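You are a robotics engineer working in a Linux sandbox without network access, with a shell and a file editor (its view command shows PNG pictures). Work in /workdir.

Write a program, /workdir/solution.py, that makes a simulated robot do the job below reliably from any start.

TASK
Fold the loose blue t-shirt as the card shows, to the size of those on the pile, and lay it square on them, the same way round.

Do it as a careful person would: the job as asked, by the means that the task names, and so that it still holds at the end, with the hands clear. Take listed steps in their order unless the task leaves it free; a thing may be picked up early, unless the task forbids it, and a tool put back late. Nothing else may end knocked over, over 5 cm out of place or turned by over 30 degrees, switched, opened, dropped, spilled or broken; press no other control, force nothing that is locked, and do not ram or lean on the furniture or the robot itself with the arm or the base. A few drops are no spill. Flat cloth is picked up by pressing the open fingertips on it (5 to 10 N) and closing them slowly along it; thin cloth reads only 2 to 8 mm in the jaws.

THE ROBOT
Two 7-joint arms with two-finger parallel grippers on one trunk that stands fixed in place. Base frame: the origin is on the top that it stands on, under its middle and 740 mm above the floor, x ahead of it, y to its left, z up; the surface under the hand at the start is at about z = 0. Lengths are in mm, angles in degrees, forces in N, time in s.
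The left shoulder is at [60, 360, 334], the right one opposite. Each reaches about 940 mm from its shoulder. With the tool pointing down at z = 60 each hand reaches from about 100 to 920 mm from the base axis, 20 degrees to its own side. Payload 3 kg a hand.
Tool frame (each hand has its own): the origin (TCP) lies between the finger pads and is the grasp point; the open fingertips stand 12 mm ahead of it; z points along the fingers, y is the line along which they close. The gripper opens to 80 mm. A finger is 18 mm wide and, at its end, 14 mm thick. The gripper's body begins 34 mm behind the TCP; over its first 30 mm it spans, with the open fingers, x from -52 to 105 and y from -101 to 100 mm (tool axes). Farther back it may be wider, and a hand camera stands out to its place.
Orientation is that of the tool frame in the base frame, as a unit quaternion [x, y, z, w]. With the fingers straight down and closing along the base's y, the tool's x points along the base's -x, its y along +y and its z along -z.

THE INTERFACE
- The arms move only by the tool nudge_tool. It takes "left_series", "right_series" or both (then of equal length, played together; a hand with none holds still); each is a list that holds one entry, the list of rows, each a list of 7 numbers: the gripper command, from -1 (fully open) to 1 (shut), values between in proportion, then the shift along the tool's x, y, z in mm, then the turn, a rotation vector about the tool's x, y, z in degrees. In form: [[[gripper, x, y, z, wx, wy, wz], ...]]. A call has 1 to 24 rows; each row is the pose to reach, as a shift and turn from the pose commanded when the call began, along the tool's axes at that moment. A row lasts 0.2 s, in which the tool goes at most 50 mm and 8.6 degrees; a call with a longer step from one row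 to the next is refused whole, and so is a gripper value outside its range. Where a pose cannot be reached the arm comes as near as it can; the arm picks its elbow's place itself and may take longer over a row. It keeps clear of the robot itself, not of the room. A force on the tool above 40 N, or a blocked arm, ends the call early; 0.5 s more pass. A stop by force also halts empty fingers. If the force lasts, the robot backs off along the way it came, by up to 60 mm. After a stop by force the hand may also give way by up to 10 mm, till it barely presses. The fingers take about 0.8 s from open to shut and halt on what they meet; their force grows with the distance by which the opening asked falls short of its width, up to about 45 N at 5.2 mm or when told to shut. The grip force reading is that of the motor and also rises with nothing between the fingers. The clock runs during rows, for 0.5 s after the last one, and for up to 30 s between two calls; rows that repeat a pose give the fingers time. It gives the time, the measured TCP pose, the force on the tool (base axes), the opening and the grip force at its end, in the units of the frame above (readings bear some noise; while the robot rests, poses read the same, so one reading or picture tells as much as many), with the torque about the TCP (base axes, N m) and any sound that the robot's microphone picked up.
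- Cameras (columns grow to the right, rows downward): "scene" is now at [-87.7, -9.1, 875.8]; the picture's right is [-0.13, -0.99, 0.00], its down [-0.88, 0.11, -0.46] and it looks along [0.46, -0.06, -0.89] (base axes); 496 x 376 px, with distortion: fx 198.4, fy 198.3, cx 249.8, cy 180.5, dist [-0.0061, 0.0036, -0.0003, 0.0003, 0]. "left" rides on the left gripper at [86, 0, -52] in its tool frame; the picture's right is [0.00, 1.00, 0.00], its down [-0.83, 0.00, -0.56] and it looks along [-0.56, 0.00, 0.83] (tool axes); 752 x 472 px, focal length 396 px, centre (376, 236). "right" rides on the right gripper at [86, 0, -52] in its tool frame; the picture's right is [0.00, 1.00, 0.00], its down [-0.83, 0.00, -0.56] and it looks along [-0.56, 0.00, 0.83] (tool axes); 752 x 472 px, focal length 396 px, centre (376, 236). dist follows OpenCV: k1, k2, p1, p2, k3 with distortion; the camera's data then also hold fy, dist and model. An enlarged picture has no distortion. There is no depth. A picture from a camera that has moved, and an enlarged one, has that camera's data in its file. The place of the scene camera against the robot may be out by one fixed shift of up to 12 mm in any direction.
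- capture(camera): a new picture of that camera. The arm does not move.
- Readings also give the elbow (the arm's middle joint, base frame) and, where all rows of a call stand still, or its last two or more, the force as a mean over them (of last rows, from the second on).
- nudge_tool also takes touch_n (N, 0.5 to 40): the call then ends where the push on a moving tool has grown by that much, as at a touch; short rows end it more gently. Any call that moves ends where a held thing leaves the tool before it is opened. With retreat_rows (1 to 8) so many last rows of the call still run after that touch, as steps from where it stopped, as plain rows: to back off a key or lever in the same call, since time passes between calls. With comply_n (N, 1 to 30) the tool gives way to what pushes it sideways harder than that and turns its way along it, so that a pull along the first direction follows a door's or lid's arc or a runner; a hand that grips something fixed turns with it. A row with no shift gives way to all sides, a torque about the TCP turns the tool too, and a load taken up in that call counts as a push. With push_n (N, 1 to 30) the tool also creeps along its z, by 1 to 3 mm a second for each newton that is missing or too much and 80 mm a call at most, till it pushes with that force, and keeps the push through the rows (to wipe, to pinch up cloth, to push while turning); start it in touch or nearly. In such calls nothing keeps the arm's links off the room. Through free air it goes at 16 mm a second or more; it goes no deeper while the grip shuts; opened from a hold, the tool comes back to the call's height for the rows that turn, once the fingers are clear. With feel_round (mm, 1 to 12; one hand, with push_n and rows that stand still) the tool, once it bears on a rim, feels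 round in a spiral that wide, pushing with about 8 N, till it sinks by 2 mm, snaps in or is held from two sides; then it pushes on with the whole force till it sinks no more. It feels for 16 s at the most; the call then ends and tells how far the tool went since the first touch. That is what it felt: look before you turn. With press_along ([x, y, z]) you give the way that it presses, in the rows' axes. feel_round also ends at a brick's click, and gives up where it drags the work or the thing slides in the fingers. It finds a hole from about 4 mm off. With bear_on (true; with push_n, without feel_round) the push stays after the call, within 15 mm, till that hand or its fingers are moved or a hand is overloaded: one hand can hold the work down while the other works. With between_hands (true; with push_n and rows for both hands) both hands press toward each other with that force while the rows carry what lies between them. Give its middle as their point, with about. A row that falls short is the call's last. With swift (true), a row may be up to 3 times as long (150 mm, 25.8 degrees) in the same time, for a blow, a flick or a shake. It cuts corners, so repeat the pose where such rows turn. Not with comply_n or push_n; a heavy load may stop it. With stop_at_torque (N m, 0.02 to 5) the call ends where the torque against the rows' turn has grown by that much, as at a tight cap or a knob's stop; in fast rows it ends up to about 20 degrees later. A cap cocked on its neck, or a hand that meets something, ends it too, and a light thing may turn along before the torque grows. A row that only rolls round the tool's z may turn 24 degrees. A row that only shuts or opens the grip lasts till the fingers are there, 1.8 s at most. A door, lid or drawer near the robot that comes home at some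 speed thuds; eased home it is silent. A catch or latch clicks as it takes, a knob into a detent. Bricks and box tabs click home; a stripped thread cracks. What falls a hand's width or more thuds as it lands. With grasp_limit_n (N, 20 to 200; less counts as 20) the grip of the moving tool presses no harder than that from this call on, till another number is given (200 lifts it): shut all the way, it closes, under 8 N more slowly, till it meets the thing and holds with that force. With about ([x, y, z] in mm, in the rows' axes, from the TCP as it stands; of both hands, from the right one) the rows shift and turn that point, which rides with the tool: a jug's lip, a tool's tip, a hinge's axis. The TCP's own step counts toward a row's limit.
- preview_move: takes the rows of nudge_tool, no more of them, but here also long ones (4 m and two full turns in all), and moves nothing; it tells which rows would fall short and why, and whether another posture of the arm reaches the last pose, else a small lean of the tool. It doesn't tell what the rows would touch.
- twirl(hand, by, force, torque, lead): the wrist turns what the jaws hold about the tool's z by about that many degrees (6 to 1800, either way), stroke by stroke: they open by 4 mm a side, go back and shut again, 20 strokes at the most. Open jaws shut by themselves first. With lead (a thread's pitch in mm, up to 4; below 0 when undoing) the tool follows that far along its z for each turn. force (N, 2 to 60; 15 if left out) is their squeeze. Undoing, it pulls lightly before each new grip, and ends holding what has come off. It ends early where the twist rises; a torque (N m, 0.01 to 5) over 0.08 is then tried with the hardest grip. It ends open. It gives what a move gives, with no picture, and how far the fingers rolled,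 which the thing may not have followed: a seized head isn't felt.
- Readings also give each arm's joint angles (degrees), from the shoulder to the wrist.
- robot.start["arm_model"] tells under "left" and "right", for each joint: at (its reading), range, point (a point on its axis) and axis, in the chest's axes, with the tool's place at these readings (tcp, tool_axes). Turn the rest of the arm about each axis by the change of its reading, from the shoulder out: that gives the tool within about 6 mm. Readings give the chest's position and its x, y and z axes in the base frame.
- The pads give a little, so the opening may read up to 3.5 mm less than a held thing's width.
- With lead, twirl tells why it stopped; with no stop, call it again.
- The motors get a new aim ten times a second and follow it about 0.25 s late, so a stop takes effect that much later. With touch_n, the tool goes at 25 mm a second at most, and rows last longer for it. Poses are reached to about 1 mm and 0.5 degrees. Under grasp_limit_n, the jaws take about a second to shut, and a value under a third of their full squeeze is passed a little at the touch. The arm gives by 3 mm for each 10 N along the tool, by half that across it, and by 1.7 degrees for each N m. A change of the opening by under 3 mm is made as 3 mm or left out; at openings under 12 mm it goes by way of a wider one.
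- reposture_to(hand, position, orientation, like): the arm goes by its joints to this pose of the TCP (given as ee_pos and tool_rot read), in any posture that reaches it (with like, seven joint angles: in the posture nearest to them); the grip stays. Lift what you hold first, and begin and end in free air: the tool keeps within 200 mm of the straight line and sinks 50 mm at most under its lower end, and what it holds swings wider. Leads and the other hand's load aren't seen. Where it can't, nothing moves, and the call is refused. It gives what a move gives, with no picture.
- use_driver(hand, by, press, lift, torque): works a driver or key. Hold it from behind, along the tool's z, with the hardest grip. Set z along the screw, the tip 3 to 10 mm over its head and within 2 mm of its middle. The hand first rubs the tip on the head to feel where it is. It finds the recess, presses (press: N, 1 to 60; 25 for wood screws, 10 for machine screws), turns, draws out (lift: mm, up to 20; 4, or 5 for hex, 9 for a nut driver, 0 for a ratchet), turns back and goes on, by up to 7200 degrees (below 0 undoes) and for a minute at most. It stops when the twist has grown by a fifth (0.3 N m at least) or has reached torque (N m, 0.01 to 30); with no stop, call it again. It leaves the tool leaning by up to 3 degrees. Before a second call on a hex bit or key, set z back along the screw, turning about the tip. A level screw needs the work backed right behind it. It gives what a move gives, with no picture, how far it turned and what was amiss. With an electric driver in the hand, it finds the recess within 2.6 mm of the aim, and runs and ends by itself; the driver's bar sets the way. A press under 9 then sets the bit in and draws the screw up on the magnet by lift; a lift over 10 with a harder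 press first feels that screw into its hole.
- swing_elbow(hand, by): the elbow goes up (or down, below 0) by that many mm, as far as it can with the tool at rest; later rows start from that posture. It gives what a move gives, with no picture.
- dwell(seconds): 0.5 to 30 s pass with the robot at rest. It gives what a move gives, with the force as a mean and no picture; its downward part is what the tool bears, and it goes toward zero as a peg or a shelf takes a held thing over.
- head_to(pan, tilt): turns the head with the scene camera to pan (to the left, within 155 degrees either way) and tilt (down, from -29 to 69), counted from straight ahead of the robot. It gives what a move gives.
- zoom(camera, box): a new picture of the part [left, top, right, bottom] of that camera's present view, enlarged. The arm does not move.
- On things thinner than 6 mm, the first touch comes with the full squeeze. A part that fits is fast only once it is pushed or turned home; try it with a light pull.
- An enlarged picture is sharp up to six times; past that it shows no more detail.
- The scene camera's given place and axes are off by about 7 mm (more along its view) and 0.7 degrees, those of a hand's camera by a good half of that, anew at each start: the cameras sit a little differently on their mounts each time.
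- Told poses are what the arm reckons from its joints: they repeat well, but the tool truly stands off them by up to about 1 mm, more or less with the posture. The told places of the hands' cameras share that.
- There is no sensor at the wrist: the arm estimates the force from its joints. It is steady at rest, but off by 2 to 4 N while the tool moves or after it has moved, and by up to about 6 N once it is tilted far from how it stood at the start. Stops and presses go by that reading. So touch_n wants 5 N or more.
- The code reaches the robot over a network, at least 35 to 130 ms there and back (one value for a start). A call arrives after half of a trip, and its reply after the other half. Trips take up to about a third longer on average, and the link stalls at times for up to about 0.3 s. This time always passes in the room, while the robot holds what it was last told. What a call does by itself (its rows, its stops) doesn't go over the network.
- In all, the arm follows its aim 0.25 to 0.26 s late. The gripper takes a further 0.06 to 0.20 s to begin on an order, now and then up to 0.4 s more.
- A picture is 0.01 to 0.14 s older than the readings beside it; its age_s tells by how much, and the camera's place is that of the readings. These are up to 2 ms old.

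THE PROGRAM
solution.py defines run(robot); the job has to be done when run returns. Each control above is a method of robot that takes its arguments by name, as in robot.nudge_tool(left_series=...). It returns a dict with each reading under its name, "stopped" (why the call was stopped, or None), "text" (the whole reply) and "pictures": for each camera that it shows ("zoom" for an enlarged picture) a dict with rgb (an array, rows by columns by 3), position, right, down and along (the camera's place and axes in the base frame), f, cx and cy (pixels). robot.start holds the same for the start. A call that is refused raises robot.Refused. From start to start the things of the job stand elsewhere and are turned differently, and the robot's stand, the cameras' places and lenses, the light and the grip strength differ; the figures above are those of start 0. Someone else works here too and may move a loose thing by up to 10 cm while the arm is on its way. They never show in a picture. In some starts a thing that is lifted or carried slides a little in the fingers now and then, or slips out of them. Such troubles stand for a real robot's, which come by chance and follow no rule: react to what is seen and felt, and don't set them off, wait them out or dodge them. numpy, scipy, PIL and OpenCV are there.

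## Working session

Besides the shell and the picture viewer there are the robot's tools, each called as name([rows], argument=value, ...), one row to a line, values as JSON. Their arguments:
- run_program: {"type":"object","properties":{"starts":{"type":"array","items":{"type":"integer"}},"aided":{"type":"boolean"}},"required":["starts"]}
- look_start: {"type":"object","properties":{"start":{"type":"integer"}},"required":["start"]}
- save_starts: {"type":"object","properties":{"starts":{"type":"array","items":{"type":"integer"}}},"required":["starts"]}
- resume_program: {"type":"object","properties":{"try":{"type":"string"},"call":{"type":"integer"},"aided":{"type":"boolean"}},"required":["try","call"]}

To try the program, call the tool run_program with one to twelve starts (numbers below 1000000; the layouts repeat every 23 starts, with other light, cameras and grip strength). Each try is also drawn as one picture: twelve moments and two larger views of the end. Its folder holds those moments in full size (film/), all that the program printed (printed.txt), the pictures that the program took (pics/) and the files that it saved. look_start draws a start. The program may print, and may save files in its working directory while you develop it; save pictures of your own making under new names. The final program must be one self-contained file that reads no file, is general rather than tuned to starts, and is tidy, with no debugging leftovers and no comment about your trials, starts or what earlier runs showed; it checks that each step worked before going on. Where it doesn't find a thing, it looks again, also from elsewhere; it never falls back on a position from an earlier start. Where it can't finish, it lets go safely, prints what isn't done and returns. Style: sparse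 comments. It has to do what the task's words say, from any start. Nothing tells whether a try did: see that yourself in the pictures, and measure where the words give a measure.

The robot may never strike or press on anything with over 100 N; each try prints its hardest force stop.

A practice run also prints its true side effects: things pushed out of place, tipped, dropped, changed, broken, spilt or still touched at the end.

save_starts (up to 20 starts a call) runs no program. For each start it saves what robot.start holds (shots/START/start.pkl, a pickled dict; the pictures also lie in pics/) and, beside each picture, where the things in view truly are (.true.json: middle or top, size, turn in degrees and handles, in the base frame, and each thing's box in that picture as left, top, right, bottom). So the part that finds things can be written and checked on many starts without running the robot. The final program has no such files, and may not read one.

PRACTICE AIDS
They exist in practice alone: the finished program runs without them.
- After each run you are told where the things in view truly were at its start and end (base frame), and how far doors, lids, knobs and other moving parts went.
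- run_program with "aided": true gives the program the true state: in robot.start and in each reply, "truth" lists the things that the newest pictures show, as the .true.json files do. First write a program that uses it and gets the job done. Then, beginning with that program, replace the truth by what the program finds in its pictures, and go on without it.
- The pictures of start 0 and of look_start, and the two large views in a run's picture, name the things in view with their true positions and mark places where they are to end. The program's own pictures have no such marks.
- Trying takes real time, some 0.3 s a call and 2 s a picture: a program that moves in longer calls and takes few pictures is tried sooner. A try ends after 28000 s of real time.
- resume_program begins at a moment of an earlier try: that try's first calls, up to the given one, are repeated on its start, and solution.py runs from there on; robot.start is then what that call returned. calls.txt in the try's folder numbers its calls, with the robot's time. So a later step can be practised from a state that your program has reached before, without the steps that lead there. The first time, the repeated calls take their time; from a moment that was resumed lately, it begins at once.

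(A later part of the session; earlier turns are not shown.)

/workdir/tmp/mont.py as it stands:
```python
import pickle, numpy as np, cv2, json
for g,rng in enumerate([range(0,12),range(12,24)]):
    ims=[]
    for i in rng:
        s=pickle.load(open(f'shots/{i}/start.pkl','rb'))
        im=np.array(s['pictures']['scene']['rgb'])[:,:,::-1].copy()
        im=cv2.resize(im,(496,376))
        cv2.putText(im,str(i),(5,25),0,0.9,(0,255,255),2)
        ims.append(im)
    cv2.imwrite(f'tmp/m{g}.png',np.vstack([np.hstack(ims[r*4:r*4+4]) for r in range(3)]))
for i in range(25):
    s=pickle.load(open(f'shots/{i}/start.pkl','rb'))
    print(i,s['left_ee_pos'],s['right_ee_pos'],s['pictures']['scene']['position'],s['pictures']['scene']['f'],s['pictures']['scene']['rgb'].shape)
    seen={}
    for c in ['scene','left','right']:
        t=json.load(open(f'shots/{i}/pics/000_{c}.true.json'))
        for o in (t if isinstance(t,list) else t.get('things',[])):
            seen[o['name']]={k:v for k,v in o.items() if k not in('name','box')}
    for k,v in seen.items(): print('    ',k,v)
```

```bash
cd /workdir; cat dev/tow.py dev/f1.py dev/f2.py
```

```text
# A shirt towed by a corner of its fold follows like a trailer whose axle lies HITCH behind the fingers.
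HITCH = 190.0
GRIP = np.array([91.0, -104.0])
RIM = np.array([(a, b) for a in (-1, -0.5, 0, 0.5, 1) for b in (-1, -0.5, 0, 0.5, 1) if max(abs(a), abs(b)) == 1]) * (104, 118)
CORNERS = RIM[np.abs(RIM).min(1) > 100]


def box_gap(frame, half, p):
    """Distance of points from a rectangle round the frame's origin; below zero inside."""
    d = np.abs(frame.own(p)) - half
    return np.linalg.norm(np.maximum(d, 0), axis=-1) + np.minimum(d.max(-1), 0)


def misplaced(frame, goal):
    return float(np.abs(goal.own(frame.table(CORNERS)) - CORNERS).max())


def trail(frame, side, bends, length):
    """The ways of the fingers and of the shirt's rim, its headings and its last place."""
    grip = frame.table(GRIP * [side, 1])
    pull = heading(grip - frame.origin) + np.r_[0, np.cumsum(np.degrees(bends * length / len(bends) / HITCH))]
    steps = along((pull[1:] + pull[:-1]) / 2).T * length / len(bends)
    ahead = along(pull).T
    hand = grip + np.vstack([(0, 0), np.cumsum(steps, 0)]) + HITCH * (ahead - ahead[0])
    middle, turn = hand - np.linalg.norm(GRIP) * ahead, frame.heading + pull - pull[0]
    rim = middle[:, None] + RIM[:, :1] * along(turn + 90).T[:, None] + RIM[:, 1:] * along(turn).T[:, None]
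    return hand, rim, pull, Frame(middle[-1], turn[-1])


def tow_plan(start, goal, sides, room):
    """The cost of towing by these corners in turn, and the way and headings of the first pull."""
    far = dist(start.origin, goal.origin)
    counts = [max(2, int(far / 40))] + [max(2, int(far / 150))] * (len(sides) - 1)

    def legs(x):
        frame = start
        for side, part in zip(sides, np.split(x, np.cumsum(np.add(counts, 1))[:-1])):
            hand, rim, pull, frame = trail(frame, side, part[1:], 100 * part[0])
            yield hand, rim, pull, frame, part

    def cost(x):
        terms = []
        for i, (hand, rim, pull, frame, part) in enumerate(legs(x)):
            gaps = np.r_[np.linalg.norm(rim[1:] - FOOT["right"], axis=2).min(1) - 85, room.card_gap(rim[1:], 0).min(1),
                         np.linalg.norm(hand - FOOT["right"], axis=1) - (145 if i else 190), room.card_gap(hand, 0) - 110,
                         -12 - box_gap(goal, SIZE / 2, hand[:1]) if i else 0]
            terms += [0.2 * np.minimum(gaps, 0), 1.5 * part[1:], 1.5 * np.diff(part[1:]), [(1.5 if i else 0.4) * part[0]]]
        return np.concatenate(terms + [0.5 * (frame.table(CORNERS) - goal.table(CORNERS)).ravel()])

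    guess = np.concatenate([np.r_[max(far, 10) / 100 * (0.15 if i else 1), np.zeros(n)] for i, n in enumerate(counts)])
    low, high = (np.concatenate([np.r_[a, np.full(n, b)] for n in counts]) for a, b in ((0, -1.1), (15, 1.1)))
    best = least_squares(cost, guess, bounds=(low, high), max_nfev=40, ftol=1e-4)
    tow_plan.legs = list(legs(best.x))  # DEV
    hand, _, pull, frame, _ = next(legs(best.x))
    return best.cost, hand, pull, frame
def gfold(p, goal, z1, slope=0.8):
    d = dist(p, goal); top = 16 + slope * d / 2
    return [at(p + (goal - p) * 0.25, 16 + slope * d / 4), at((p + goal) / 2, top), at(p + (goal - p) * 0.75, (top + z1) / 2), at(goal, z1)]
def side_fold(j, f, h, marks, W, z1):
    a = j.arms; other = HANDS[1 - HANDS.index(h)]
    sg = np.sign(f.side[1]) * (1 if h == "left" else -1); m = np.array([sg, 1])
    sp = {h: Spot(marks[sg][0], f.side * sg, ([0.95, 0.1] * m) @ f.axes, inset=14), other: Spot(marks[sg][1], f.side * sg, m @ f.axes, inset=10)}
    goal = {}
    for k, s in sp.items():
        v, u = f.own(s.middle()); goal[k] = f.table([2 * W * sg - v, u])
    j.take(sp, {k: {wrap(f.heading + 180): 0} for k in sp})
    P = {k: gfold(a.pos(k)[:2], goal[k] + sp[k].slip, z1) for k in sp}
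    j.carry([{k: P[k][i] for k in sp} for i in range(4)], [{k: j.turns[k][0] for k in sp}] * 4, step=30)
    j.let_go()
def hem_fold(j, f, L, short):
    a = j.arms; sp = {}
    for h in HANDS:
        sg = np.sign(f.side[1]) * (1 if h == "left" else -1)
        sp[h] = Spot(j.shape.edge(f.table([sg * 80, L]), f.down), f.down, inset=12, opening=38, thick=6)
    goal = {h: f.table([f.own(s.middle())[0], short]) for h, s in sp.items()}
    y0 = {h: wrap(f.heading + 180 + d) for h, d in zip(HANDS, (-90, 90))}
    j.take(sp, {h: {y0[h]: 0} for h in HANDS})
    P = {k: gfold(a.pos(k)[:2], goal[k] + sp[k].slip, 32) for k in sp}
    tw = {"left": 45, "right": -45}
    j.carry([{k: P[k][i] for k in sp} for i in range(4)], [{k: y0[k] + tw[k] * t for k in sp} for t in (0, 0, 0.5, 1)], step=30)
    j.let_go()
def box(j, f, tag):
    own = f.own(j.shape.points); lo, hi = np.percentile(own, [0.3, 99.7], axis=0); log(tag, lo, hi, hi - lo); return lo, hi
def peek(j, tag, box=(150, 90, 330, 260)):
    r = j.robot.zoom(camera="scene", box=list(box)); cv2.imwrite(f"z_{tag}.png", r["pictures"]["zoom"]["rgb"][:, :, ::-1])
def pile_look(j, c, e, tag, z=80):
    j.go({"right": [(at(j.arms.pos("right"), 300),), (at(c + [20, 0], 450), (0, -27, 0), OPEN)]}); j.robot.dwell(seconds=0.5)
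    r = j.robot.capture(camera="right"); n = perp(e)
    save(top_view(r["pictures"]["right"], z), tag, t=shirt_truth(r), crop=(500, 780), lines=[np.array([c + a * 122 * e + b * 107 * n for a, b in ((1, 1), (1, -1), (-1, -1), (-1, 1))])])
def pair(c, z, span, down=0.0):
    e = perp(along(down)) * span / 2
    return {"left": at(np.add(c, e), z), "right": at(np.subtract(c, e), z)}
def flip(j, f):
    a = j.arms; lo, hi = box(j, f, "package"); mid = (lo[0] + hi[0]) / 2; sp = {}
    for h in HANDS:
        sg = np.sign(f.side[1]) * (1 if h == "left" else -1)
        sp[h] = Spot(j.shape.edge(f.table([mid + sg * 76, hi[1]]), f.down), f.down, inset=10, opening=44, thick=12)
    hd = wrap(f.heading + 180); off = {"left": -90, "right": 90}
    j.take(sp, {h: {hd + off[h]: 0} for h in HANDS})
    span = dist(a.pos("left"), a.pos("right")) + 2; c = (a.pos("left") + a.pos("right"))[:2] / 2; D = hi[1] - lo[1] - 10
    def carry(steps, **k): j.carry([pair(c, z, span, d) for c, z, d in steps], [{h: d + off[h] for h in HANDS} for c, z, d in steps], smooth=True, **k)
    carry([(c - f.down * 30, 90, hd), (c - f.down * 90, D + 10, hd), (c - f.down * 60, D + 45, hd), ((380, 40), D + 45, -45), ((330, 70), D + 45, -90)])
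    peek(j, "hang")
    carry([((330, 70), D + 12, -90), ((330, 20), D - 15, -90), ((330, 70 - D + 70), 95, -90), ((330, 70 - D - 25), 26, -90)], step=35)
    j.let_go()
def both(j, steps, span, off, lean, **k):
    """steps: (centre, z, heading, twist)"""
    ways = {h: [(pair(c, z, span, d)[h], (d + sg * (off + tw), lean, 0)) for c, z, d, tw in steps] for h, sg in zip(HANDS, (-1, 1))}
    for i in range(len(steps)):
        P = {h: (ways[h][i][0], ori(*ways[h][i][1])) for h in HANDS}; m = [round(j.room.margin(h, *P[h])[0]) for h in HANDS] + [round(apart(P))]
        if min(m) < 8: log("  tight", i, m)
    j.go(ways, **k); j.holding(HANDS)
def corners(j, f, u, half, thick, inset, opening=38):
    sp = {}
    for h in HANDS:
        sg = np.sign(f.side[1]) * (1 if h == "left" else -1); out = unit(np.array([sg, 1]) @ f.axes)
        sp[h] = Spot(j.shape.tip(f.table([sg * half, u]), out), out, out, inset=inset, opening=opening, thick=thick)
    return sp
def hem_fold(j, f, L, short):
    a = j.arms; sp = corners(j, f, L, 102, 5, 19, 40)
    hd = wrap(f.heading + 180)
    j.take(sp, {"left": {hd - 135: 0}, "right": {hd + 135: 0}}, 24)
    span = dist(a.pos("left"), a.pos("right")); log("span", span); span += 14; c = (a.pos("left") + a.pos("right"))[:2] / 2; up = -f.down
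    def carry(steps, **k): both(j, [(c + up * s, z, hd, tw) for s, z, tw in steps], span, 135, 24, **k)
    drag = max(0, f.origin[0] + 12 - (j.room.wall - 100)); log("drag", drag)
    half = L / 2
    carry([(20, 50, -10), (-5, 50 + drag * 1.5, -30), (half - drag - 10, 200, -45)], step=30)
    tips = []
    for h in HANDS:
        r = j.robot.capture(camera=h); top = top_view(r["pictures"][h]); sh = Shape(largest(blue(top)))
        near = sh.points[np.abs((sh.points - c) @ f.side) < 90]; tips.append(np.percentile((near - c) @ up, 99.9))
    log("collar at", tips, "expected", L - 12 - drag)
    end = np.mean(tips) - short
    carry([((half - drag - 10 + end) / 2 + 8, 116, -70), (end, 28, -90)], step=30)
    j.let_go(comb=up * 22)
    return Frame(c + up * np.mean(tips), f.heading)
def flip(j, f, apex):
    a = j.arms; lo, hi = box(j, f, "package"); mid = (lo[0] + hi[0]) / 2; sp = {}
    for h in HANDS:
        sg = np.sign(f.side[1]) * (1 if h == "left" else -1)
        sp[h] = Spot(j.shape.edge(f.table([mid + sg * 84, hi[1]]), f.down), f.down, inset=12, opening=44, thick=8)
    hd = wrap(f.heading + 180)
    j.take(sp, {"left": {hd - 90: 0}, "right": {hd + 90: 0}}, 12)
    span = dist(a.pos("left"), a.pos("right")) + 2; c = (a.pos("left") + a.pos("right"))[:2] / 2; D = hi[1] - lo[1] + apex
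    def carry(steps, **k): both(j, [(c, z, d, 0) for c, z, d in steps], span, 90, 12, **k)
    carry([(c + f.down * 10, 60, hd), ((330, 60), 100, -15), ((270, 100), 150, -10)])
    steps = [((270, 110), D - 30, 0), ((300, 110), D, 0), ((345, 110), D - 10, 0), ((420, 110), 150, 0), ((480, 110), 80, 0)]
    carry(steps); peek(j, "laid")
    steps = [(np.array([350, 50]) + 60 * along(90 - t) + 130 * along(-t), 70, -t) for t in range(15, 91, 15)] + [((410, -130), 26, -90)]
    carry(steps, step=35)
    j.let_go()
def collar_fold(j, f, L, apex):
    a = j.arms; sp = {}
    for h in HANDS:
        sg = np.sign(f.side[1]) * (1 if h == "left" else -1); out = unit(np.array([sg, -1]) @ f.axes)
        sp[h] = Spot(j.shape.tip(f.table([sg * 102, 22]), unit(np.array([sg, -0.6]) @ f.axes), 30), out, np.array([sg, -0.6]) @ f.axes, inset=17, opening=40, thick=5)
        sp[h].middle = (lambda s: lambda: s.p - s.inset * s.out)(sp[h])
    hd = wrap(f.heading + 180)
    j.take(sp, {"left": {hd - 45: 0}, "right": {hd + 45: 0}}, 30)
    span = dist(a.pos("left"), a.pos("right")); log("span", span); span += 2; c = (a.pos("left") + a.pos("right"))[:2] / 2
    def carry(steps, **k): both(j, [(c + f.down * s, z, hd, tw) for s, z, tw in steps], span, 45, 26, **k)
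    S = L - 50
    carry([(S / 4, 16 + apex / 2, 22), (S / 2, apex, 45)], step=45)
    for h in HANDS: j.robot.capture(camera=h)
    carry([(S * 0.75, 25 + apex / 2, 68), (S, 32, 90)], step=45)
    j.let_go(comb=f.down * 15)
```

```bash
cd /workdir; for f in e8 e13 e14 e17 e28 e29; do echo "#### $f"; cat dev/$f.py; done; cat dev/off.py; cat dev/mont.py
```

```text
#### e8
PARK = {"left": ([430, 390, 370], ori(0)), "right": ([400, -320, 400], ori(0))}
def tool(h, p, across, wall=900):
    """closes across the direction `across`"""
    out = np.asarray(p[:2]) - FOOT[h]; r = np.linalg.norm(out)
    yaw = wrap(heading(across) - heading(out) * 0.5, 180) + heading(out) * 0.5
    lean = -np.clip((335 - r) * 0.3, 0, 30) * np.sign(along(yaw) @ out)
    if p[0] > wall - 120: lean = 20 * np.sign(along(yaw)[0])
    return ori(yaw, lean)
class Job:
    def __init__(s, robot):
        s.robot = robot; s.a = Arms(robot); s.k = which(robot)
        robot.head_to(pan=0, tilt=58)
        s.ref = robot.capture(camera="scene")["pictures"]["scene"]
        s.shift = np.zeros(2)
    def look(s, tag=None):
        uv = project(s.ref, [[x, y, 0] for x in (60, 780) for y in (-330, 520)])
        box = np.r_[uv.min(0), uv.max(0)].clip(0, [496, 376, 496, 376])
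        r = s.robot.zoom(camera="scene", box=[int(v) for v in box])
        s.top = top_view(r["pictures"]["zoom"]); s.t = shirt_truth(r)
        m = (warmth(s.top) < -0.3) & (MAP[..., 1] > -330) & (MAP[..., 0] > 70)
        s.mask = ndi.binary_fill_holes(largest(ndi.binary_opening(m)))
        s.P = points(s.mask)
        if tag: save(s.top, tag, t=s.t)
    def tip(s, d):
        P = s.P; k = P @ unit(d); tip = P[k > k.max() - 3].mean(0)
        return tip, unit(P[np.linalg.norm(P - tip, axis=1) < 45].mean(0) - tip)
    def fine(s, h):
        pass
    def pinch(s, spots, z0=32, mm=56):
        a = s.a
        a.move({h: [(at(p, 140), q, jaws(mm)), (at(p, z0),)] for h, (p, q) in spots.items()})
        t0 = a.now["t"]
        if s.k % 2:
            for h, (p, q) in spots.items(): a.move({h: (at(p, 6),)}, step=5, touch_n=6)
            a.move({h: (a.pos(h) - [0, 0, 1.0], None, SHUT) for h in spots}, rest=4)
        else:
            a.play({h: [(*a.aim[h], g) for g in [jaws(mm)] * 7 + list(np.linspace(jaws(mm), 1, 6)[1:]) + [1]] for h in spots}, push_n=7)
        log("pinch", a.now["t"], a.now["t"] - t0, {h: (a.now[h + "_ee_pos"], a.width(h), a.now[h + "_gripper_force"], a.now[h + "_wrist_force"][2]) for h in spots})
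    def let_go(s, hands=HANDS):
        a = s.a
        a.move({h: [(None, None, jaws(50)), (a.pos(h) + [0, 0, 60],), (at(a.pos(h) * 0.7 + 0.3 * np.array(PARK[h][0]), 300 if h == "right" else 220),), PARK[h]] for h in hands})
def T(t, i): return np.array(t["own_corners"][i][:2])
def run(robot):
    j = Job(robot); a = j.a
    a.move({"left": ([420, 170, 430], ori(0, -34)), "right": ([230, -600, 430], ori(0, -34))})
    robot.capture(camera="left"); robot.capture(camera="right")
    a.move(PARK)
    j.look("heap")
    w = (warmth(j.top) > 0.16)[:, 250:400].mean(1) > 0.6
    wall = MAP_X - np.argmax(w) * CELL; log("wall", wall)
    c = j.P.mean(0); s2 = T(j.t, 3); u = unit(c - s2); p = s2 + u * 22
    q = tool("left", p, u)
    for cand in (q, ori(0, -25), ori(-45, -25), ori(-90, 0), ori(-90, 20)):
        if a.reaches({"left": [(at(p, 140), cand), (at(p, 14), cand)]}): q = cand; break
    j.pinch({"left": (p, q)}, z0=40)
    a.move({"left": [(at(p + [30, 0], 150),), ([380, 200, 450], ori(0)), ([430, 400, 620], ori(0))]}, rest=2)
    a.move({"left": [([430, 400, 545],), ([425, 340, 515],), ([370, -50, 90], ori(-20)), ([360, -110, 28],)]})
    j.let_go(["left"]); j.look("rope")
    sp = {}
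    for h, d, i in (("left", [0, 1], 1), ("right", [0, -1], 3)):
        tip, u = j.tip(d); log(h, "tip", tip, "truth", T(j.t, i))
        p = T(j.t, i) + u * 20
        sp[h] = (p, tool(h, p, u))
    j.pinch(sp)
    L = dist(a.pos("left"), a.pos("right")) - 4; log("L", L)
    def pair(x, yc, z, L, lean=0, turn=0):
        e = along(90 + turn) * L / 2
        return {"left": (at(np.array([x, yc]) + e, z), ori(0, lean)), "right": (at(np.array([x, yc]) - e, z), ori(0, lean))}
    def path(pts): return {h: [p[h] for p in pts] for h in HANDS}
    yc = -125 + L / 2
    a.move(path([pair(380, yc, 200, L), pair(330, yc, 420, L), pair(240, yc, 400, L)]), rest=2)
    a.move(path([pair(240, yc, 335, L), pair(300, yc, 305, L), pair(wall - 100, yc, 60, L, 10), pair(wall - 75, yc, 28, L, 15)]))
    j.let_go(); j.look("tri")
    sp = {}
    for h, d, i in (("left", [0.5, 1], 1), ("right", [-1, 0], 2)):
        tip, u = j.tip(d); log(h, "tip", tip, "truth", T(j.t, i))
        p = T(j.t, i) + u * 20
        sp[h] = (p, tool(h, p, [1, 0] if h == "left" else [1, 0.6], wall))
    a.move({"right": ([350, -50, 300],)})
    j.pinch(sp)
    L0 = dist(a.pos("left"), a.pos("right")); log("L", L0)
    L = max(L0 - 4, 300); yc = 110
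    a.move(path([pair(400, 220, 250, L0 - 5, 0, -25), pair(300, yc + 30, 570, L), pair(170, yc, 550, L, 0, -8)]), rest=3)
    log("hang", shirt_truth(robot.capture(camera="scene"))["own_corners"])
    a.move(path([pair(170, yc, 490, L, 0, -8), pair(215, yc, 465, L, 0, -6), pair(wall - 90, yc, 70, L, 15), pair(wall - 55, yc, 26, L, 22)]))
    j.let_go(); j.look("flat")
    a.move({"left": ([wall - 250, 110, 500], ori(0, -34), OPEN)})
    r = robot.capture(camera="left"); save(top_view(r["pictures"]["left"]), "flatL", t=shirt_truth(r))
#### e13
PARK = {"left": ([430, 390, 370], ori(0)), "right": ([400, -320, 400], ori(0))}
def path(*pts): return {h: [p[h] for p in pts] for h in HANDS}
def facing(h, across):
    """closes along `across`"""
    mid = -30 if h == "left" else 30
    return wrap(heading(across) + 90 - mid * 2, 180) + mid * 2
class Job:
    def __init__(s, robot):
        s.robot = robot; s.a = Arms(robot); s.wall = 738
    def look(s, tag):
        for h in HANDS:
            if abs(s.a.now[h + "_joint angles"][2]) > 30: s.a.reposture(h, *PARK[h])
        s.a.move({"left": ([s.wall - 270, 80, 500], ori(0, -34), OPEN), "right": PARK["right"]})
        r = s.robot.capture(camera="left"); s.top = top_view(r["pictures"]["left"]); s.t = shirt_truth(r)
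        s.shape = Shape(ndi.binary_fill_holes(largest(ndi.binary_opening((warmth(s.top) < -0.3) & (MAP[..., 1] > -330)))))
        s.f = s.shape.fits(SHIRT)[0]
        save(s.top, tag, t=s.t, lines=[s.f.table(np.vstack([HALF, HALF[::-1] * [-1, 1]]))]); log(tag, s.shape.agreement(s.f, SHIRT).mean())
    def pinch(s, spots, mm=36):
        a = s.a
        a.move({h: [(at(p, 220), q, jaws(mm)), (at(p, 120),)] for h, (p, q, out) in spots.items()})
        for h, (p, q, out) in spots.items():
            top = top_view(s.robot.capture(camera=h)["pictures"][h])
            e = Shape(largest(ndi.binary_opening(warmth(top) < -0.25))).edge(p, out)
            log("  fine", h, e - p); spots[h] = (e - out * 12, q)
        a.move({h: (at(p, 30),) for h, (p, q) in spots.items()})
        low = {h: 12 * abs(q.apply([0, 0, 1])[2]) + 9 * abs(q.apply([1, 0, 0])[2]) for h, (p, q) in spots.items()}
        a.play({h: [(at(p, low[h] + z), q, g) for z, g in [(10, jaws(mm)), (4, jaws(mm)), (0.8, jaws(mm)), (0.8, jaws(mm)), (0.8, SHUT), (0.8, SHUT)]] for h, (p, q) in spots.items()})
        log("pinch", a.now["t"], {h: (a.now[h + "_ee_pos"], a.width(h), a.now[h + "_wrist_force"][2]) for h in spots})
        if not all(1 < a.width(h) < 20 for h in spots): raise SystemExit
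    def let_go(s, hands=HANDS):
        a = s.a
        a.move({h: [(None, None, jaws(30)), (a.pos(h) + [0, 0, 60],), (at(a.pos(h), 300),), PARK[h]] for h in hands})
    def lay(s, L, D, R, bias, tag):
        a = s.a; yc = 20; x0 = s.wall - 125 - D
        def pair(x, z, b=bias, L=L): return {"left": ([x, yc + L / 2, z], ori(R["left"] + b)), "right": ([x, yc - L / 2, z], ori(R["right"] - b))}
        a.glide(path(pair(x0 + 120, D * 0.55), pair(x0 + 60, D + 45), pair(x0, D + 45)))
        r = s.robot.capture(camera="scene"); log("hang", shirt_truth(r)["own_corners"], a.width("left"), a.width("right"), D + 45)
        a.glide(path(pair(x0, D + 10), pair(x0 + 50, D - 20), pair(x0 + D - 110, 135), pair(x0 + D + 10, 22, 0)))
        s.let_go(); s.look(tag)
    def top_lay(s, v, bias, tag):
        a = s.a; f = s.shape.refine(s.f, TOP)
        u = np.interp(v, HALF[2:7, 0], HALF[2:7, 1])
        P = sorted((f.table([sg * v, u]) for sg in (1, -1)), key=lambda p: -p[1])
        turn = wrap(90 - heading(P[0] - P[1]))
        R = {"left": -90, "right": 90}
        s.pinch({h: (p, ori(R[h] - turn), -f.down) for h, p in zip(HANDS, P)})
        log("L", dist(a.pos("left"), a.pos("right")))
        s.lay(2 * v + 2, 458 - u, R, bias, tag)
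    def hem_lay(s, tag):
        a = s.a; f = s.f
        P = sorted((f.table([sg * 150, 458]) for sg in (1, -1)), key=lambda p: -p[1])
        turn = wrap(90 - heading(P[0] - P[1]))
        R = {"left": -90, "right": 90}; spots = {}
        for h, p in zip(HANDS, P):
            spots[h] = (p, ori(R[h] - turn), f.down)
            if not a.reaches({h: [(at(p, 150), spots[h][1]), (at(p + [8, 0], 13), spots[h][1])]}):
                R[h] = 0; out = unit(p - f.table([0, 458])); spots[h] = (p + out * 16 - f.down * 16, ori(-turn, -25), out)
        s.pinch(spots)
        L = dist(a.pos("left"), a.pos("right")); log("L", L)
        s.lay(L + 2, 455, R, 0, tag)
def run(robot):
    j = Job(robot); j.look("a")
    j.hem_lay("hem")
    j.top_lay(160, 0, "v160")
    j.hem_lay("hem")
    j.top_lay(190, 0, "v190")
#### e14
def pair(c, z, span, down=0.0):
    e = perp(along(down)) * span / 2
    return {"left": at(np.add(c, e), z), "right": at(np.subtract(c, e), z)}
def hem_lay(j, double):
    f = j.frame; a = j.arms; wall = j.room.wall
    P = sorted((f.table([sg * 166, 458]) for sg in (1, -1)), key=lambda p: -p[1])
    e = unit(P[0] - P[1])
    j.take({h: Spot(p, e * sg, e * sg + f.down) for h, p, sg in zip(HANDS, P, (1, -1))})
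    L = dist(a.pos("left"), a.pos("right")); log("L", L)
    L += 6; Y = [{h: 0 for h in HANDS}] * 9
    if double:
        j.carry([pair((300, 0), 250, L), pair((260, 0), 490, L), pair((200, 0), 490, L)], Y, smooth=True)
        j.carry([pair((200, 0), 455, L), pair((420, 0), 280, L), pair((wall - 70, 0), 300, L)], Y, smooth=True)
        j.robot.capture(camera="scene")
        j.carry([pair((wall - 35, 0), 490, L)], Y, smooth=True)
    else:
        j.carry([pair((330, 0), 250, L), pair((500, 0), 490, L), pair((wall - 35, 0), 490, L)], Y, smooth=True)
    r = j.robot.capture(camera="scene"); log("hang", shirt_truth(r)["own_corners"], shirt_truth(r)["neck"])
    x = wall - 35
    j.carry([pair((x, 0), 460, L), pair((x - 50, 0), 425, L), pair((x - 360, 0), 130, L), pair((x - 470, 0), 22, L)], Y, smooth=True)
    j.let_go(); j.look("B")
def sleeves(j):
    f = j.frame; a = j.arms
    sp = {}
    for h in HANDS:
        sg = np.sign(f.side[1]) * (1 if h == "left" else -1)
        out = unit(np.array([sg * 0.95, 0.3]) @ f.axes)
        sp[h] = Spot(j.shape.tip(f.table([sg * 250, 125]), out, 70), out, out, inset=14)
    j.take(sp)
    goal = {h: f.table([np.sign(f.side[1]) * (1 if h == "left" else -1) * 264, 108]) for h in HANDS}
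    j.go({h: [(at(a.pos(h), 45),), (at(goal[h], 45),), (at(goal[h], 18),)] for h in HANDS}, step=25)
    j.let_go(); j.look("pulled")
def fold(j, h, spot, sg, target, tag):
    f = j.frame; a = j.arms
    mirror = lambda yaw: wrap(2 * (f.heading + 180) - yaw)
    j.take({h: spot})
    p = a.pos(h)[:2]; goal = f.table(target); r = dist(p, goal) / 2
    y0 = j.turns[h][0]; y1 = y0 + wrap(mirror(y0) - y0, 180)
    ts = np.linspace(0, np.pi, 6)[1:]
    j.carry([{h: at(p + (goal - p) * (1 - np.cos(t)) / 2, 22 + min(r, 100) * 0.7 * np.sin(t))} for t in ts], [{h: y0 + (y1 - y0) * t / np.pi} for t in ts], step=30)
    j.let_go([h]); j.look(tag, None)
def run(robot):
    j = Job(robot); j.turns["left"] = (0, -34, 0); j.look("a")
    hem_lay(j, True)
    sleeves(j)
    f = j.frame; W = 104
    for h in HANDS:
        sg = np.sign(f.side[1]) * (1 if h == "left" else -1); m = np.array([sg, 1])
        cuff = Spot(f.table([240, 157] * m), ([0.81, 0.58] * m) @ f.axes)
        hem = lambda: Spot(j.shape.tip(f.table([150, 450] * m), m @ f.axes, 60), f.side * sg, m @ f.axes)
        steps = [lambda: fold(j, h, cuff, sg, [2 * W - 230, 150] * m, h + "sleeve"), lambda: fold(j, h, hem(), sg, [2 * W - 158, 442] * m, h + "hem")]
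        for s in steps if h == "left" else steps[::-1]: s()
#### e17
def run(robot):
    j = Job(robot); j.turns["left"] = (0, -27, 0); j.look("B")
    f = j.shape.refine(j.frame, TOP)
    marks = {sg: (j.shape.tip(f.table([sg * 260, 112]), np.array([sg * 0.95, 0.1]) @ f.axes, 60), j.shape.tip(f.table([sg * 170, 470]), np.array([sg, 1]) @ f.axes, 60)) for sg in (1, -1)}
    hem = (marks[1][1] + marks[-1][1]) / 2
    f = Frame(f.origin, heading(hem - f.origin)); L = dist(hem, f.origin)
    side_fold(j, f, "left", marks, 112, 22); j.look("left", None); box(j, f, "left")
    side_fold(j, f, "right", marks, 112, 28); j.look("right", None); lo, hi = box(j, f, "strip")
    f = Frame(f.table([(lo[0] + hi[0]) / 2, lo[1]]), f.heading); L = hi[1] - lo[1]
    hem_fold(j, f, L, 45); j.look("hem", None); box(j, f, "package"); log(f.origin, f.heading)
#### e28
def pile_truth(j, tag):
    r = j.robot.capture(camera="right")
    log(tag, [(t["centre"], t["yaw"]) for t in r["truth"] if t["name"].startswith("folded") and t["centre"][2] > 45], j.arms.now["right_wrist_force"])
def run(robot):
    j = Job(robot); a = j.arms
    a.reposture("right", [330, -330, 300], ori(0, -10)); j.look("a", None)
    P = j.shape.points; (c, (w, l), ang) = cv2.minAreaRect(P.astype(np.float32)); hd = wrap(ang + 150, 90) - 150
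    f = Frame(c, hd); lo, hi = box(j, f, "package"); log(f.origin, f.heading)
    pile = Frame((181, -579), 19); top = 62
    out = unit(f.down + f.side)
    s = Spot(j.shape.tip(f.table(hi), out), out, out, inset=20, opening=44, thick=6)
    j.take({"right": s}, {"right": {f.heading + 45 + 90: 0}}, -24)
    p = a.pos("right")[:2]; goal = pile.table([-107 + 14, -122 + 14]); log(p, goal)
    mid = goal - 300 * along(pile.heading - 180 + 42)
    way = [(at(p, 40),), (at(p + out * 15, top + 60),)] + [(at(mid + (goal - mid) * t, top + z),) for t, z in ((0.25, 85), (0.5, 95), (0.75, 85), (0.92, 50))] + [(at(goal, top + 28),)]
    for part in (way[:3], way[3:4], way[4:5], way[5:]):
        j.go({"right": part}, step=30); pile_truth(j, a.pos("right"))
    j.let_go(["right"], comb=out * 10); pile_truth(j, "free")
    j.go({"right": (at(a.pos("right"), 300),)})
    scan(j, "right", pile.origin + [20, 0], "pile", 62, zc=330); pile_truth(j, "end")
#### e29
def run(robot):
    j = Job(robot); a = j.arms
    j.go({h: (at(a.pos(h), 430),) for h in HANDS})
    j.go({"left": ([350, 70, 620], (0, -27, 0)), "right": ([270, -400, 500], (0, -5, 0))}, rest=2)
    out = {"over": robot.capture(camera="left"), "card": robot.capture(camera="right")}
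    for k, y in enumerate((-540, -660)):
        j.go({"right": ([190, y, 480], (0, -27, 0))}, rest=2); out[f"pile{k}"] = robot.capture(camera="right")
    pickle.dump({k: (list(v["pictures"].values())[0], v["truth"]) for k, v in out.items()}, open("survey.pkl", "wb"))
import json, sys, glob
exec(open("/workdir/dev/core.py").read()); exec(open("/workdir/dev/fit.py").read()); exec(open("/workdir/dev/room.py").read())
def load(path):
    d = json.load(open(path[:-4] + '.json'))
    d = d.get('camera', d) if 'position' not in d else d
    pic = {k: (np.array(v) if isinstance(v, list) else v) for k, v in d.items()}
    pic['rgb'] = cv2.imread(path)[:, :, ::-1].copy()
    return pic
import sys, cv2, numpy as np, os
# usage: mont.py out cols width files...
import os; os.path.exists(sys.argv[1]) and os.remove(sys.argv[1])
out, cols, w = sys.argv[1], int(sys.argv[2]), int(sys.argv[3])
ims=[]
for f in sys.argv[4:]:
    im=cv2.imread(f)
    im=cv2.resize(im,(w,int(im.shape[0]*w/im.shape[1])),interpolation=cv2.INTER_AREA if im.shape[1]>w else cv2.INTER_CUBIC)
    cv2.putText(im,os.path.basename(f)[:-4],(3,14),0,0.45,(0,255,255),1)
    ims.append(im)
rows=[]
for i in range(0,len(ims),cols):
    r=ims[i:i+cols]; h=max(a.shape[0] for a in r)
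    r=[np.pad(a,((0,h-a.shape[0]),(0,0),(0,0))) for a in r]+[np.zeros((h,w,3),np.uint8)]*(cols-len(r))
    rows.append(np.hstack(r))
cv2.imwrite(out,np.vstack(rows))
```

```bash
cd /workdir; for r in runs/01[0-9]_* runs/02[0-2]_*; do echo "$r: $(ls $r | grep '^v' | tr '\n' ' ')"; done; cat runs/019_start1/log.txt | head -40
```

```text
runs/010_start0: v01_heap.png v02_rope.png v03_tri.png v04_flat.png v05_flatL.png 
runs/010_start1: v01_heap.png v02_rope.png v03_tri.png v04_flat.png v05_flatL.png 
runs/010_start11: v01_heap.png v02_rope.png v03_tri.png v04_flat.png v05_flatL.png 
runs/010_start13: v01_heap.png v02_rope.png v03_tri.png v04_flat.png v05_flatL.png 
runs/010_start18: v01_heap.png v02_rope.png v03_tri.png v04_flat.png v05_flatL.png 
runs/010_start2: v01_heap.png v02_rope.png v03_tri.png v04_flat.png v05_flatL.png 
runs/010_start20: v01_heap.png v02_rope.png v03_tri.png v04_flat.png v05_flatL.png 
runs/010_start3: v01_heap.png v02_rope.png v03_tri.png v04_flat.png v05_flatL.png 
runs/011_start1: v01_a.png v02_f14.png v03_f7.png 
runs/012_start1: v01_a.png 
runs/013_start1: v01_a.png v02_t0.png v03_t6.png v04_t3_back.png v05_t3_swing.png 
runs/014_start1: v01_a.png v02_v160.png v03_v160b35.png 
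runs/015_start1: v01_a.png 
runs/016_start1: v01_left.png v02_right.png 
runs/017_start1: v01_a.png v02_v160.png v03_v160b35.png 
runs/018_start1: v01_a.png v02_hem.png 
runs/019_start1: v01_a.png v02_B.png v03_pulled.png v04_leftsleeve.png v05_lefthem.png v06_righthem.png v07_rightsleeve.png 
runs/020_start1: v01_B.png v02_left.png 
runs/021_start1: v01_right.png v02_hem.png v03_pile.png 
runs/022_start1: v01_B.png v02_left.png v03_right.png v04_hem.png 
   truth [[311, -176, 11], [243, 141, 10], [561, 265, 1], [608, -156, 31], [548, 105, 21]] open 0.73 top 37.0
  take left [244.7, 126.5] [9.7, -18.0, 0.0] 28.2
  take right [296.4, -177.1] [9.7, -12.0, 0.0] 30.2
  fine left [14.7, 3.7]
  fine right [31.4, 14.6]
  pinch 128.5 {'left': ([258.6, 128.2, 16.3], 4.9, 2.6), 'right': ([328.8, -162.7, 15.9], 3.8, 6.5)}
L 300.69
hang [[696.0, -156.0, 476.0], [709.0, 153.0, 480.0], [731.0, 197.0, 117.0], [745.0, -238.0, 149.0]] [730.0, -18.0, 51.0]
   truth [[211, -157, 7], [229, 161, 9], [605, 246, 6], [583, -254, 10], [690, -14, 2]] open 0.96 top 27.0
  take left [585.7, 235.2] [16.8, 0.0, 0.0] 56.0
  take right [574.3, -249.5] [-18.3, 0.0, 0.0] 50.17
  fine left [5.6, -0.3]
  fine right [3.1, 11.5]
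  pinch 166.8 {'left': ([591.6, 231.9, 14.1], 3.4, 6.1), 'right': ([578.4, -238.1, 14.9], 4.2, 2.8)}
   truth [[229, -175, 5], [250, 157, 8], [603, 242, 10], [582, -284, 14], [676, -24, 2]] open 0.9 top 31.0
  take left [533.4, 202.6] [34.6, 0.0, 0.0] 56.0
  fine left [5.4, -7.8]
  pinch 184.5 {'left': ([538.7, 192.0, 14.4], 5.3, 3.2)}
   truth [[229, -176, 5], [251, 99, 17], [596, -24, 24], [584, -280, 14], [679, -22, 2]] open 0.69 top 41.0
  take left [253.6, 105.6] [-1.0, -6.0, 0.0] 24.96
  fine left [10.0, 2.0]
  pinch 205.6 {'left': ([264.3, 107.3, 14.9], 8.0, 3.7)}
   truth [[224, -177, 5], [229, 14, 31], [595, -22, 24], [582, -280, 14], [679, -21, 2]] open 0.67 top 38.0
  take right [227.9, -172.1] [-1.0, -30.0, 0.0] 31.11
  fine right [12.0, 10.0]
  pinch 223.2 {'right': ([240.9, -162.3, 17.4], 3.8, 4.1)}
   truth [[227, -84, 11], [230, 2, 31], [593, -22, 24], [554, -274, 15], [678, -23, 2]] open 0.6 top 38.0
  take right [525.4, -257.8] [-36.6, 0.0, 0.0] 52.39
  fine right [14.6, 19.7]
  pinch 236.5 {'right': ([540.6, -238.7, 14.9], 3.8, 4.6)}
   truth [[228, -82, 12], [232, 4, 31], [595, -6, 12], [550, -4, 51], [678, -31, 2]] open 0.46 top 51.0
```

View /workdir/start0/pics/000_scene.png

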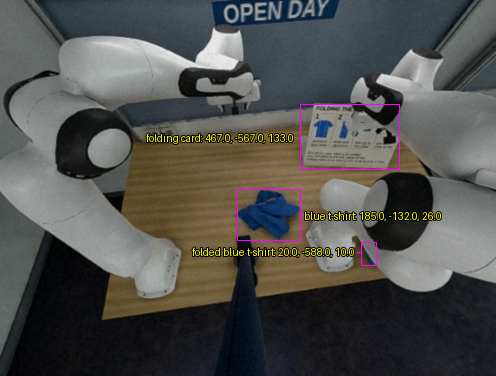

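```bash
cd /workdir; python dev/mont.py tmp/m.png 4 400 runs/010_start1/v0[1235]*.png runs/010_start0/v0[1235]*.png runs/010_start11/v0[1235]*.png runs/017_start1/v0[12]*.png runs/018_start1/v02*.png runs/019_start1/v02*.png; cat runs/010_start1/log.txt runs/010_start0/log.txt
```

```text
   truth [[121, -112, 6], [159, -74, 2], [181, -140, 1], [219, 36, 7], [229, -79, 2]] open 0.2 top 80.0
wall 738.0
pinch 13.9 4.1 {'left': ([213.1, 14.2, 14.5], 3.4, 23.1, 3.6)}
   truth [[441, 228, 19], [401, 373, 2], [483, 331, 13], [342, -133, 14], [327, 104, 24]] open 0.41 top 47.0
left tip [410.6, 386.6] truth [401.0, 373.0]
right tip [365.8, -126.8] truth [342.0, -133.0]
pinch 36.6 5.2 {'left': ([397.5, 354.0, 14.5], 4.9, 10.8, 4.0), 'right': ([350.5, -115.0, 15.4], 4.6, 23.3, 0.9)}
L 467.4
   truth [[587, 219, 2], [686, 352, 2], [339, 181, 9], [663, -141, 35], [492, -64, 2]] open 0.57 top 48.0
left tip [692.8, 372.7] truth [686.0, 352.0]
right tip [347.4, 191.2] truth [339.0, 181.0]
pinch 59.0 5.3 {'left': ([670.9, 337.7, 14.3], 3.8, 23.3, 3.3), 'right': ([357.4, 172.9, 15.1], 6.8, 2.3, 1.6)}
L 354.12
hang [[138.0, 318.0, 329.0], [201.0, 280.0, 527.0], [140.0, -66.0, 548.0], [244.0, 95.0, 76.0]]
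   truth [[519, 371, 2], [654, 288, 4], [675, -53, 15], [250, 80, 1], [471, -99, 2]] open 0.8 top 44.0
   truth [[519, 371, 2], [654, 288, 4], [675, -53, 15], [250, 80, 1], [471, -99, 2]] open 0.8 top 44.0
   truth [[127, -147, 6], [159, -104, 2], [190, -166, 1], [203, 13, 7], [229, -99, 2]] open 0.21 top 80.0
wall 682.0
pinch 14.0 4.3 {'left': ([201.5, -10.2, 15.1], 2.0, 44.7, 6.2)}
   truth [[341, 260, 22], [416, 377, 2], [445, 362, 19], [343, -98, 22], [325, 134, 4]] open 0.44 top 44.0
left tip [427.0, 374.8] truth [416.0, 377.0]
right tip [376.6, -112.6] truth [343.0, -98.0]
pinch 45.2 12.7 {'left': ([421.9, 358.4, 15.1], 4.3, 44.6, 6.7), 'right': ([340.9, -78.6, 17.1], 2.6, 6.9, 6.7)}
L 440.45
   truth [[371, 155, 8], [606, 314, 27], [624, 324, 16], [607, -144, 26], [519, 84, 35]] open 0.4 top 56.0
left tip [646.7, 322.7] truth [606.0, 314.0]
right tip [373.2, 144.0] truth [624.0, 324.0]
63.5 STOP stopped in row 9 (left hand): the force on the tool passed its limit at 40 N (the readings are from after the stop) (han
63.5 SHORT left [538.5, 336.3, 226.4] aim [597.7, 295.8, 32.0] [-19.3, -7.2, 22.7, 147.5, 5.3, 27.8, 0.5] 
63.5 SHORT right [529.6, 182.9, 197.0] aim [644.0, 322.7, 32.0] [14.4, 41.8, 43.7, 93.4, -44.1, 49.9, 55.4] 
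pinch 67.2 3.7 {'left': ([543.3, 336.3, 199.5], 0.0, 30.9, 0.6), 'right': ([533.3, 183.5, 171.3], 0.0, 32.3, 1.2)}
L 155.7
hang [[371.0, 155.0, 8.0], [606.0, 314.0, 27.0], [624.0, 324.0, 16.0], [607.0, -144.0, 26.0]]
   truth [[375, 164, 7], [613, 335, 36], [631, 349, 18], [601, -146, 24], [533, 101, 31]] open 0.42 top 55.0
   truth [[375, 164, 7], [613, 335, 36], [631, 349, 18], [601, -146, 24], [533, 101, 31]] open 0.42 top 55.0
```

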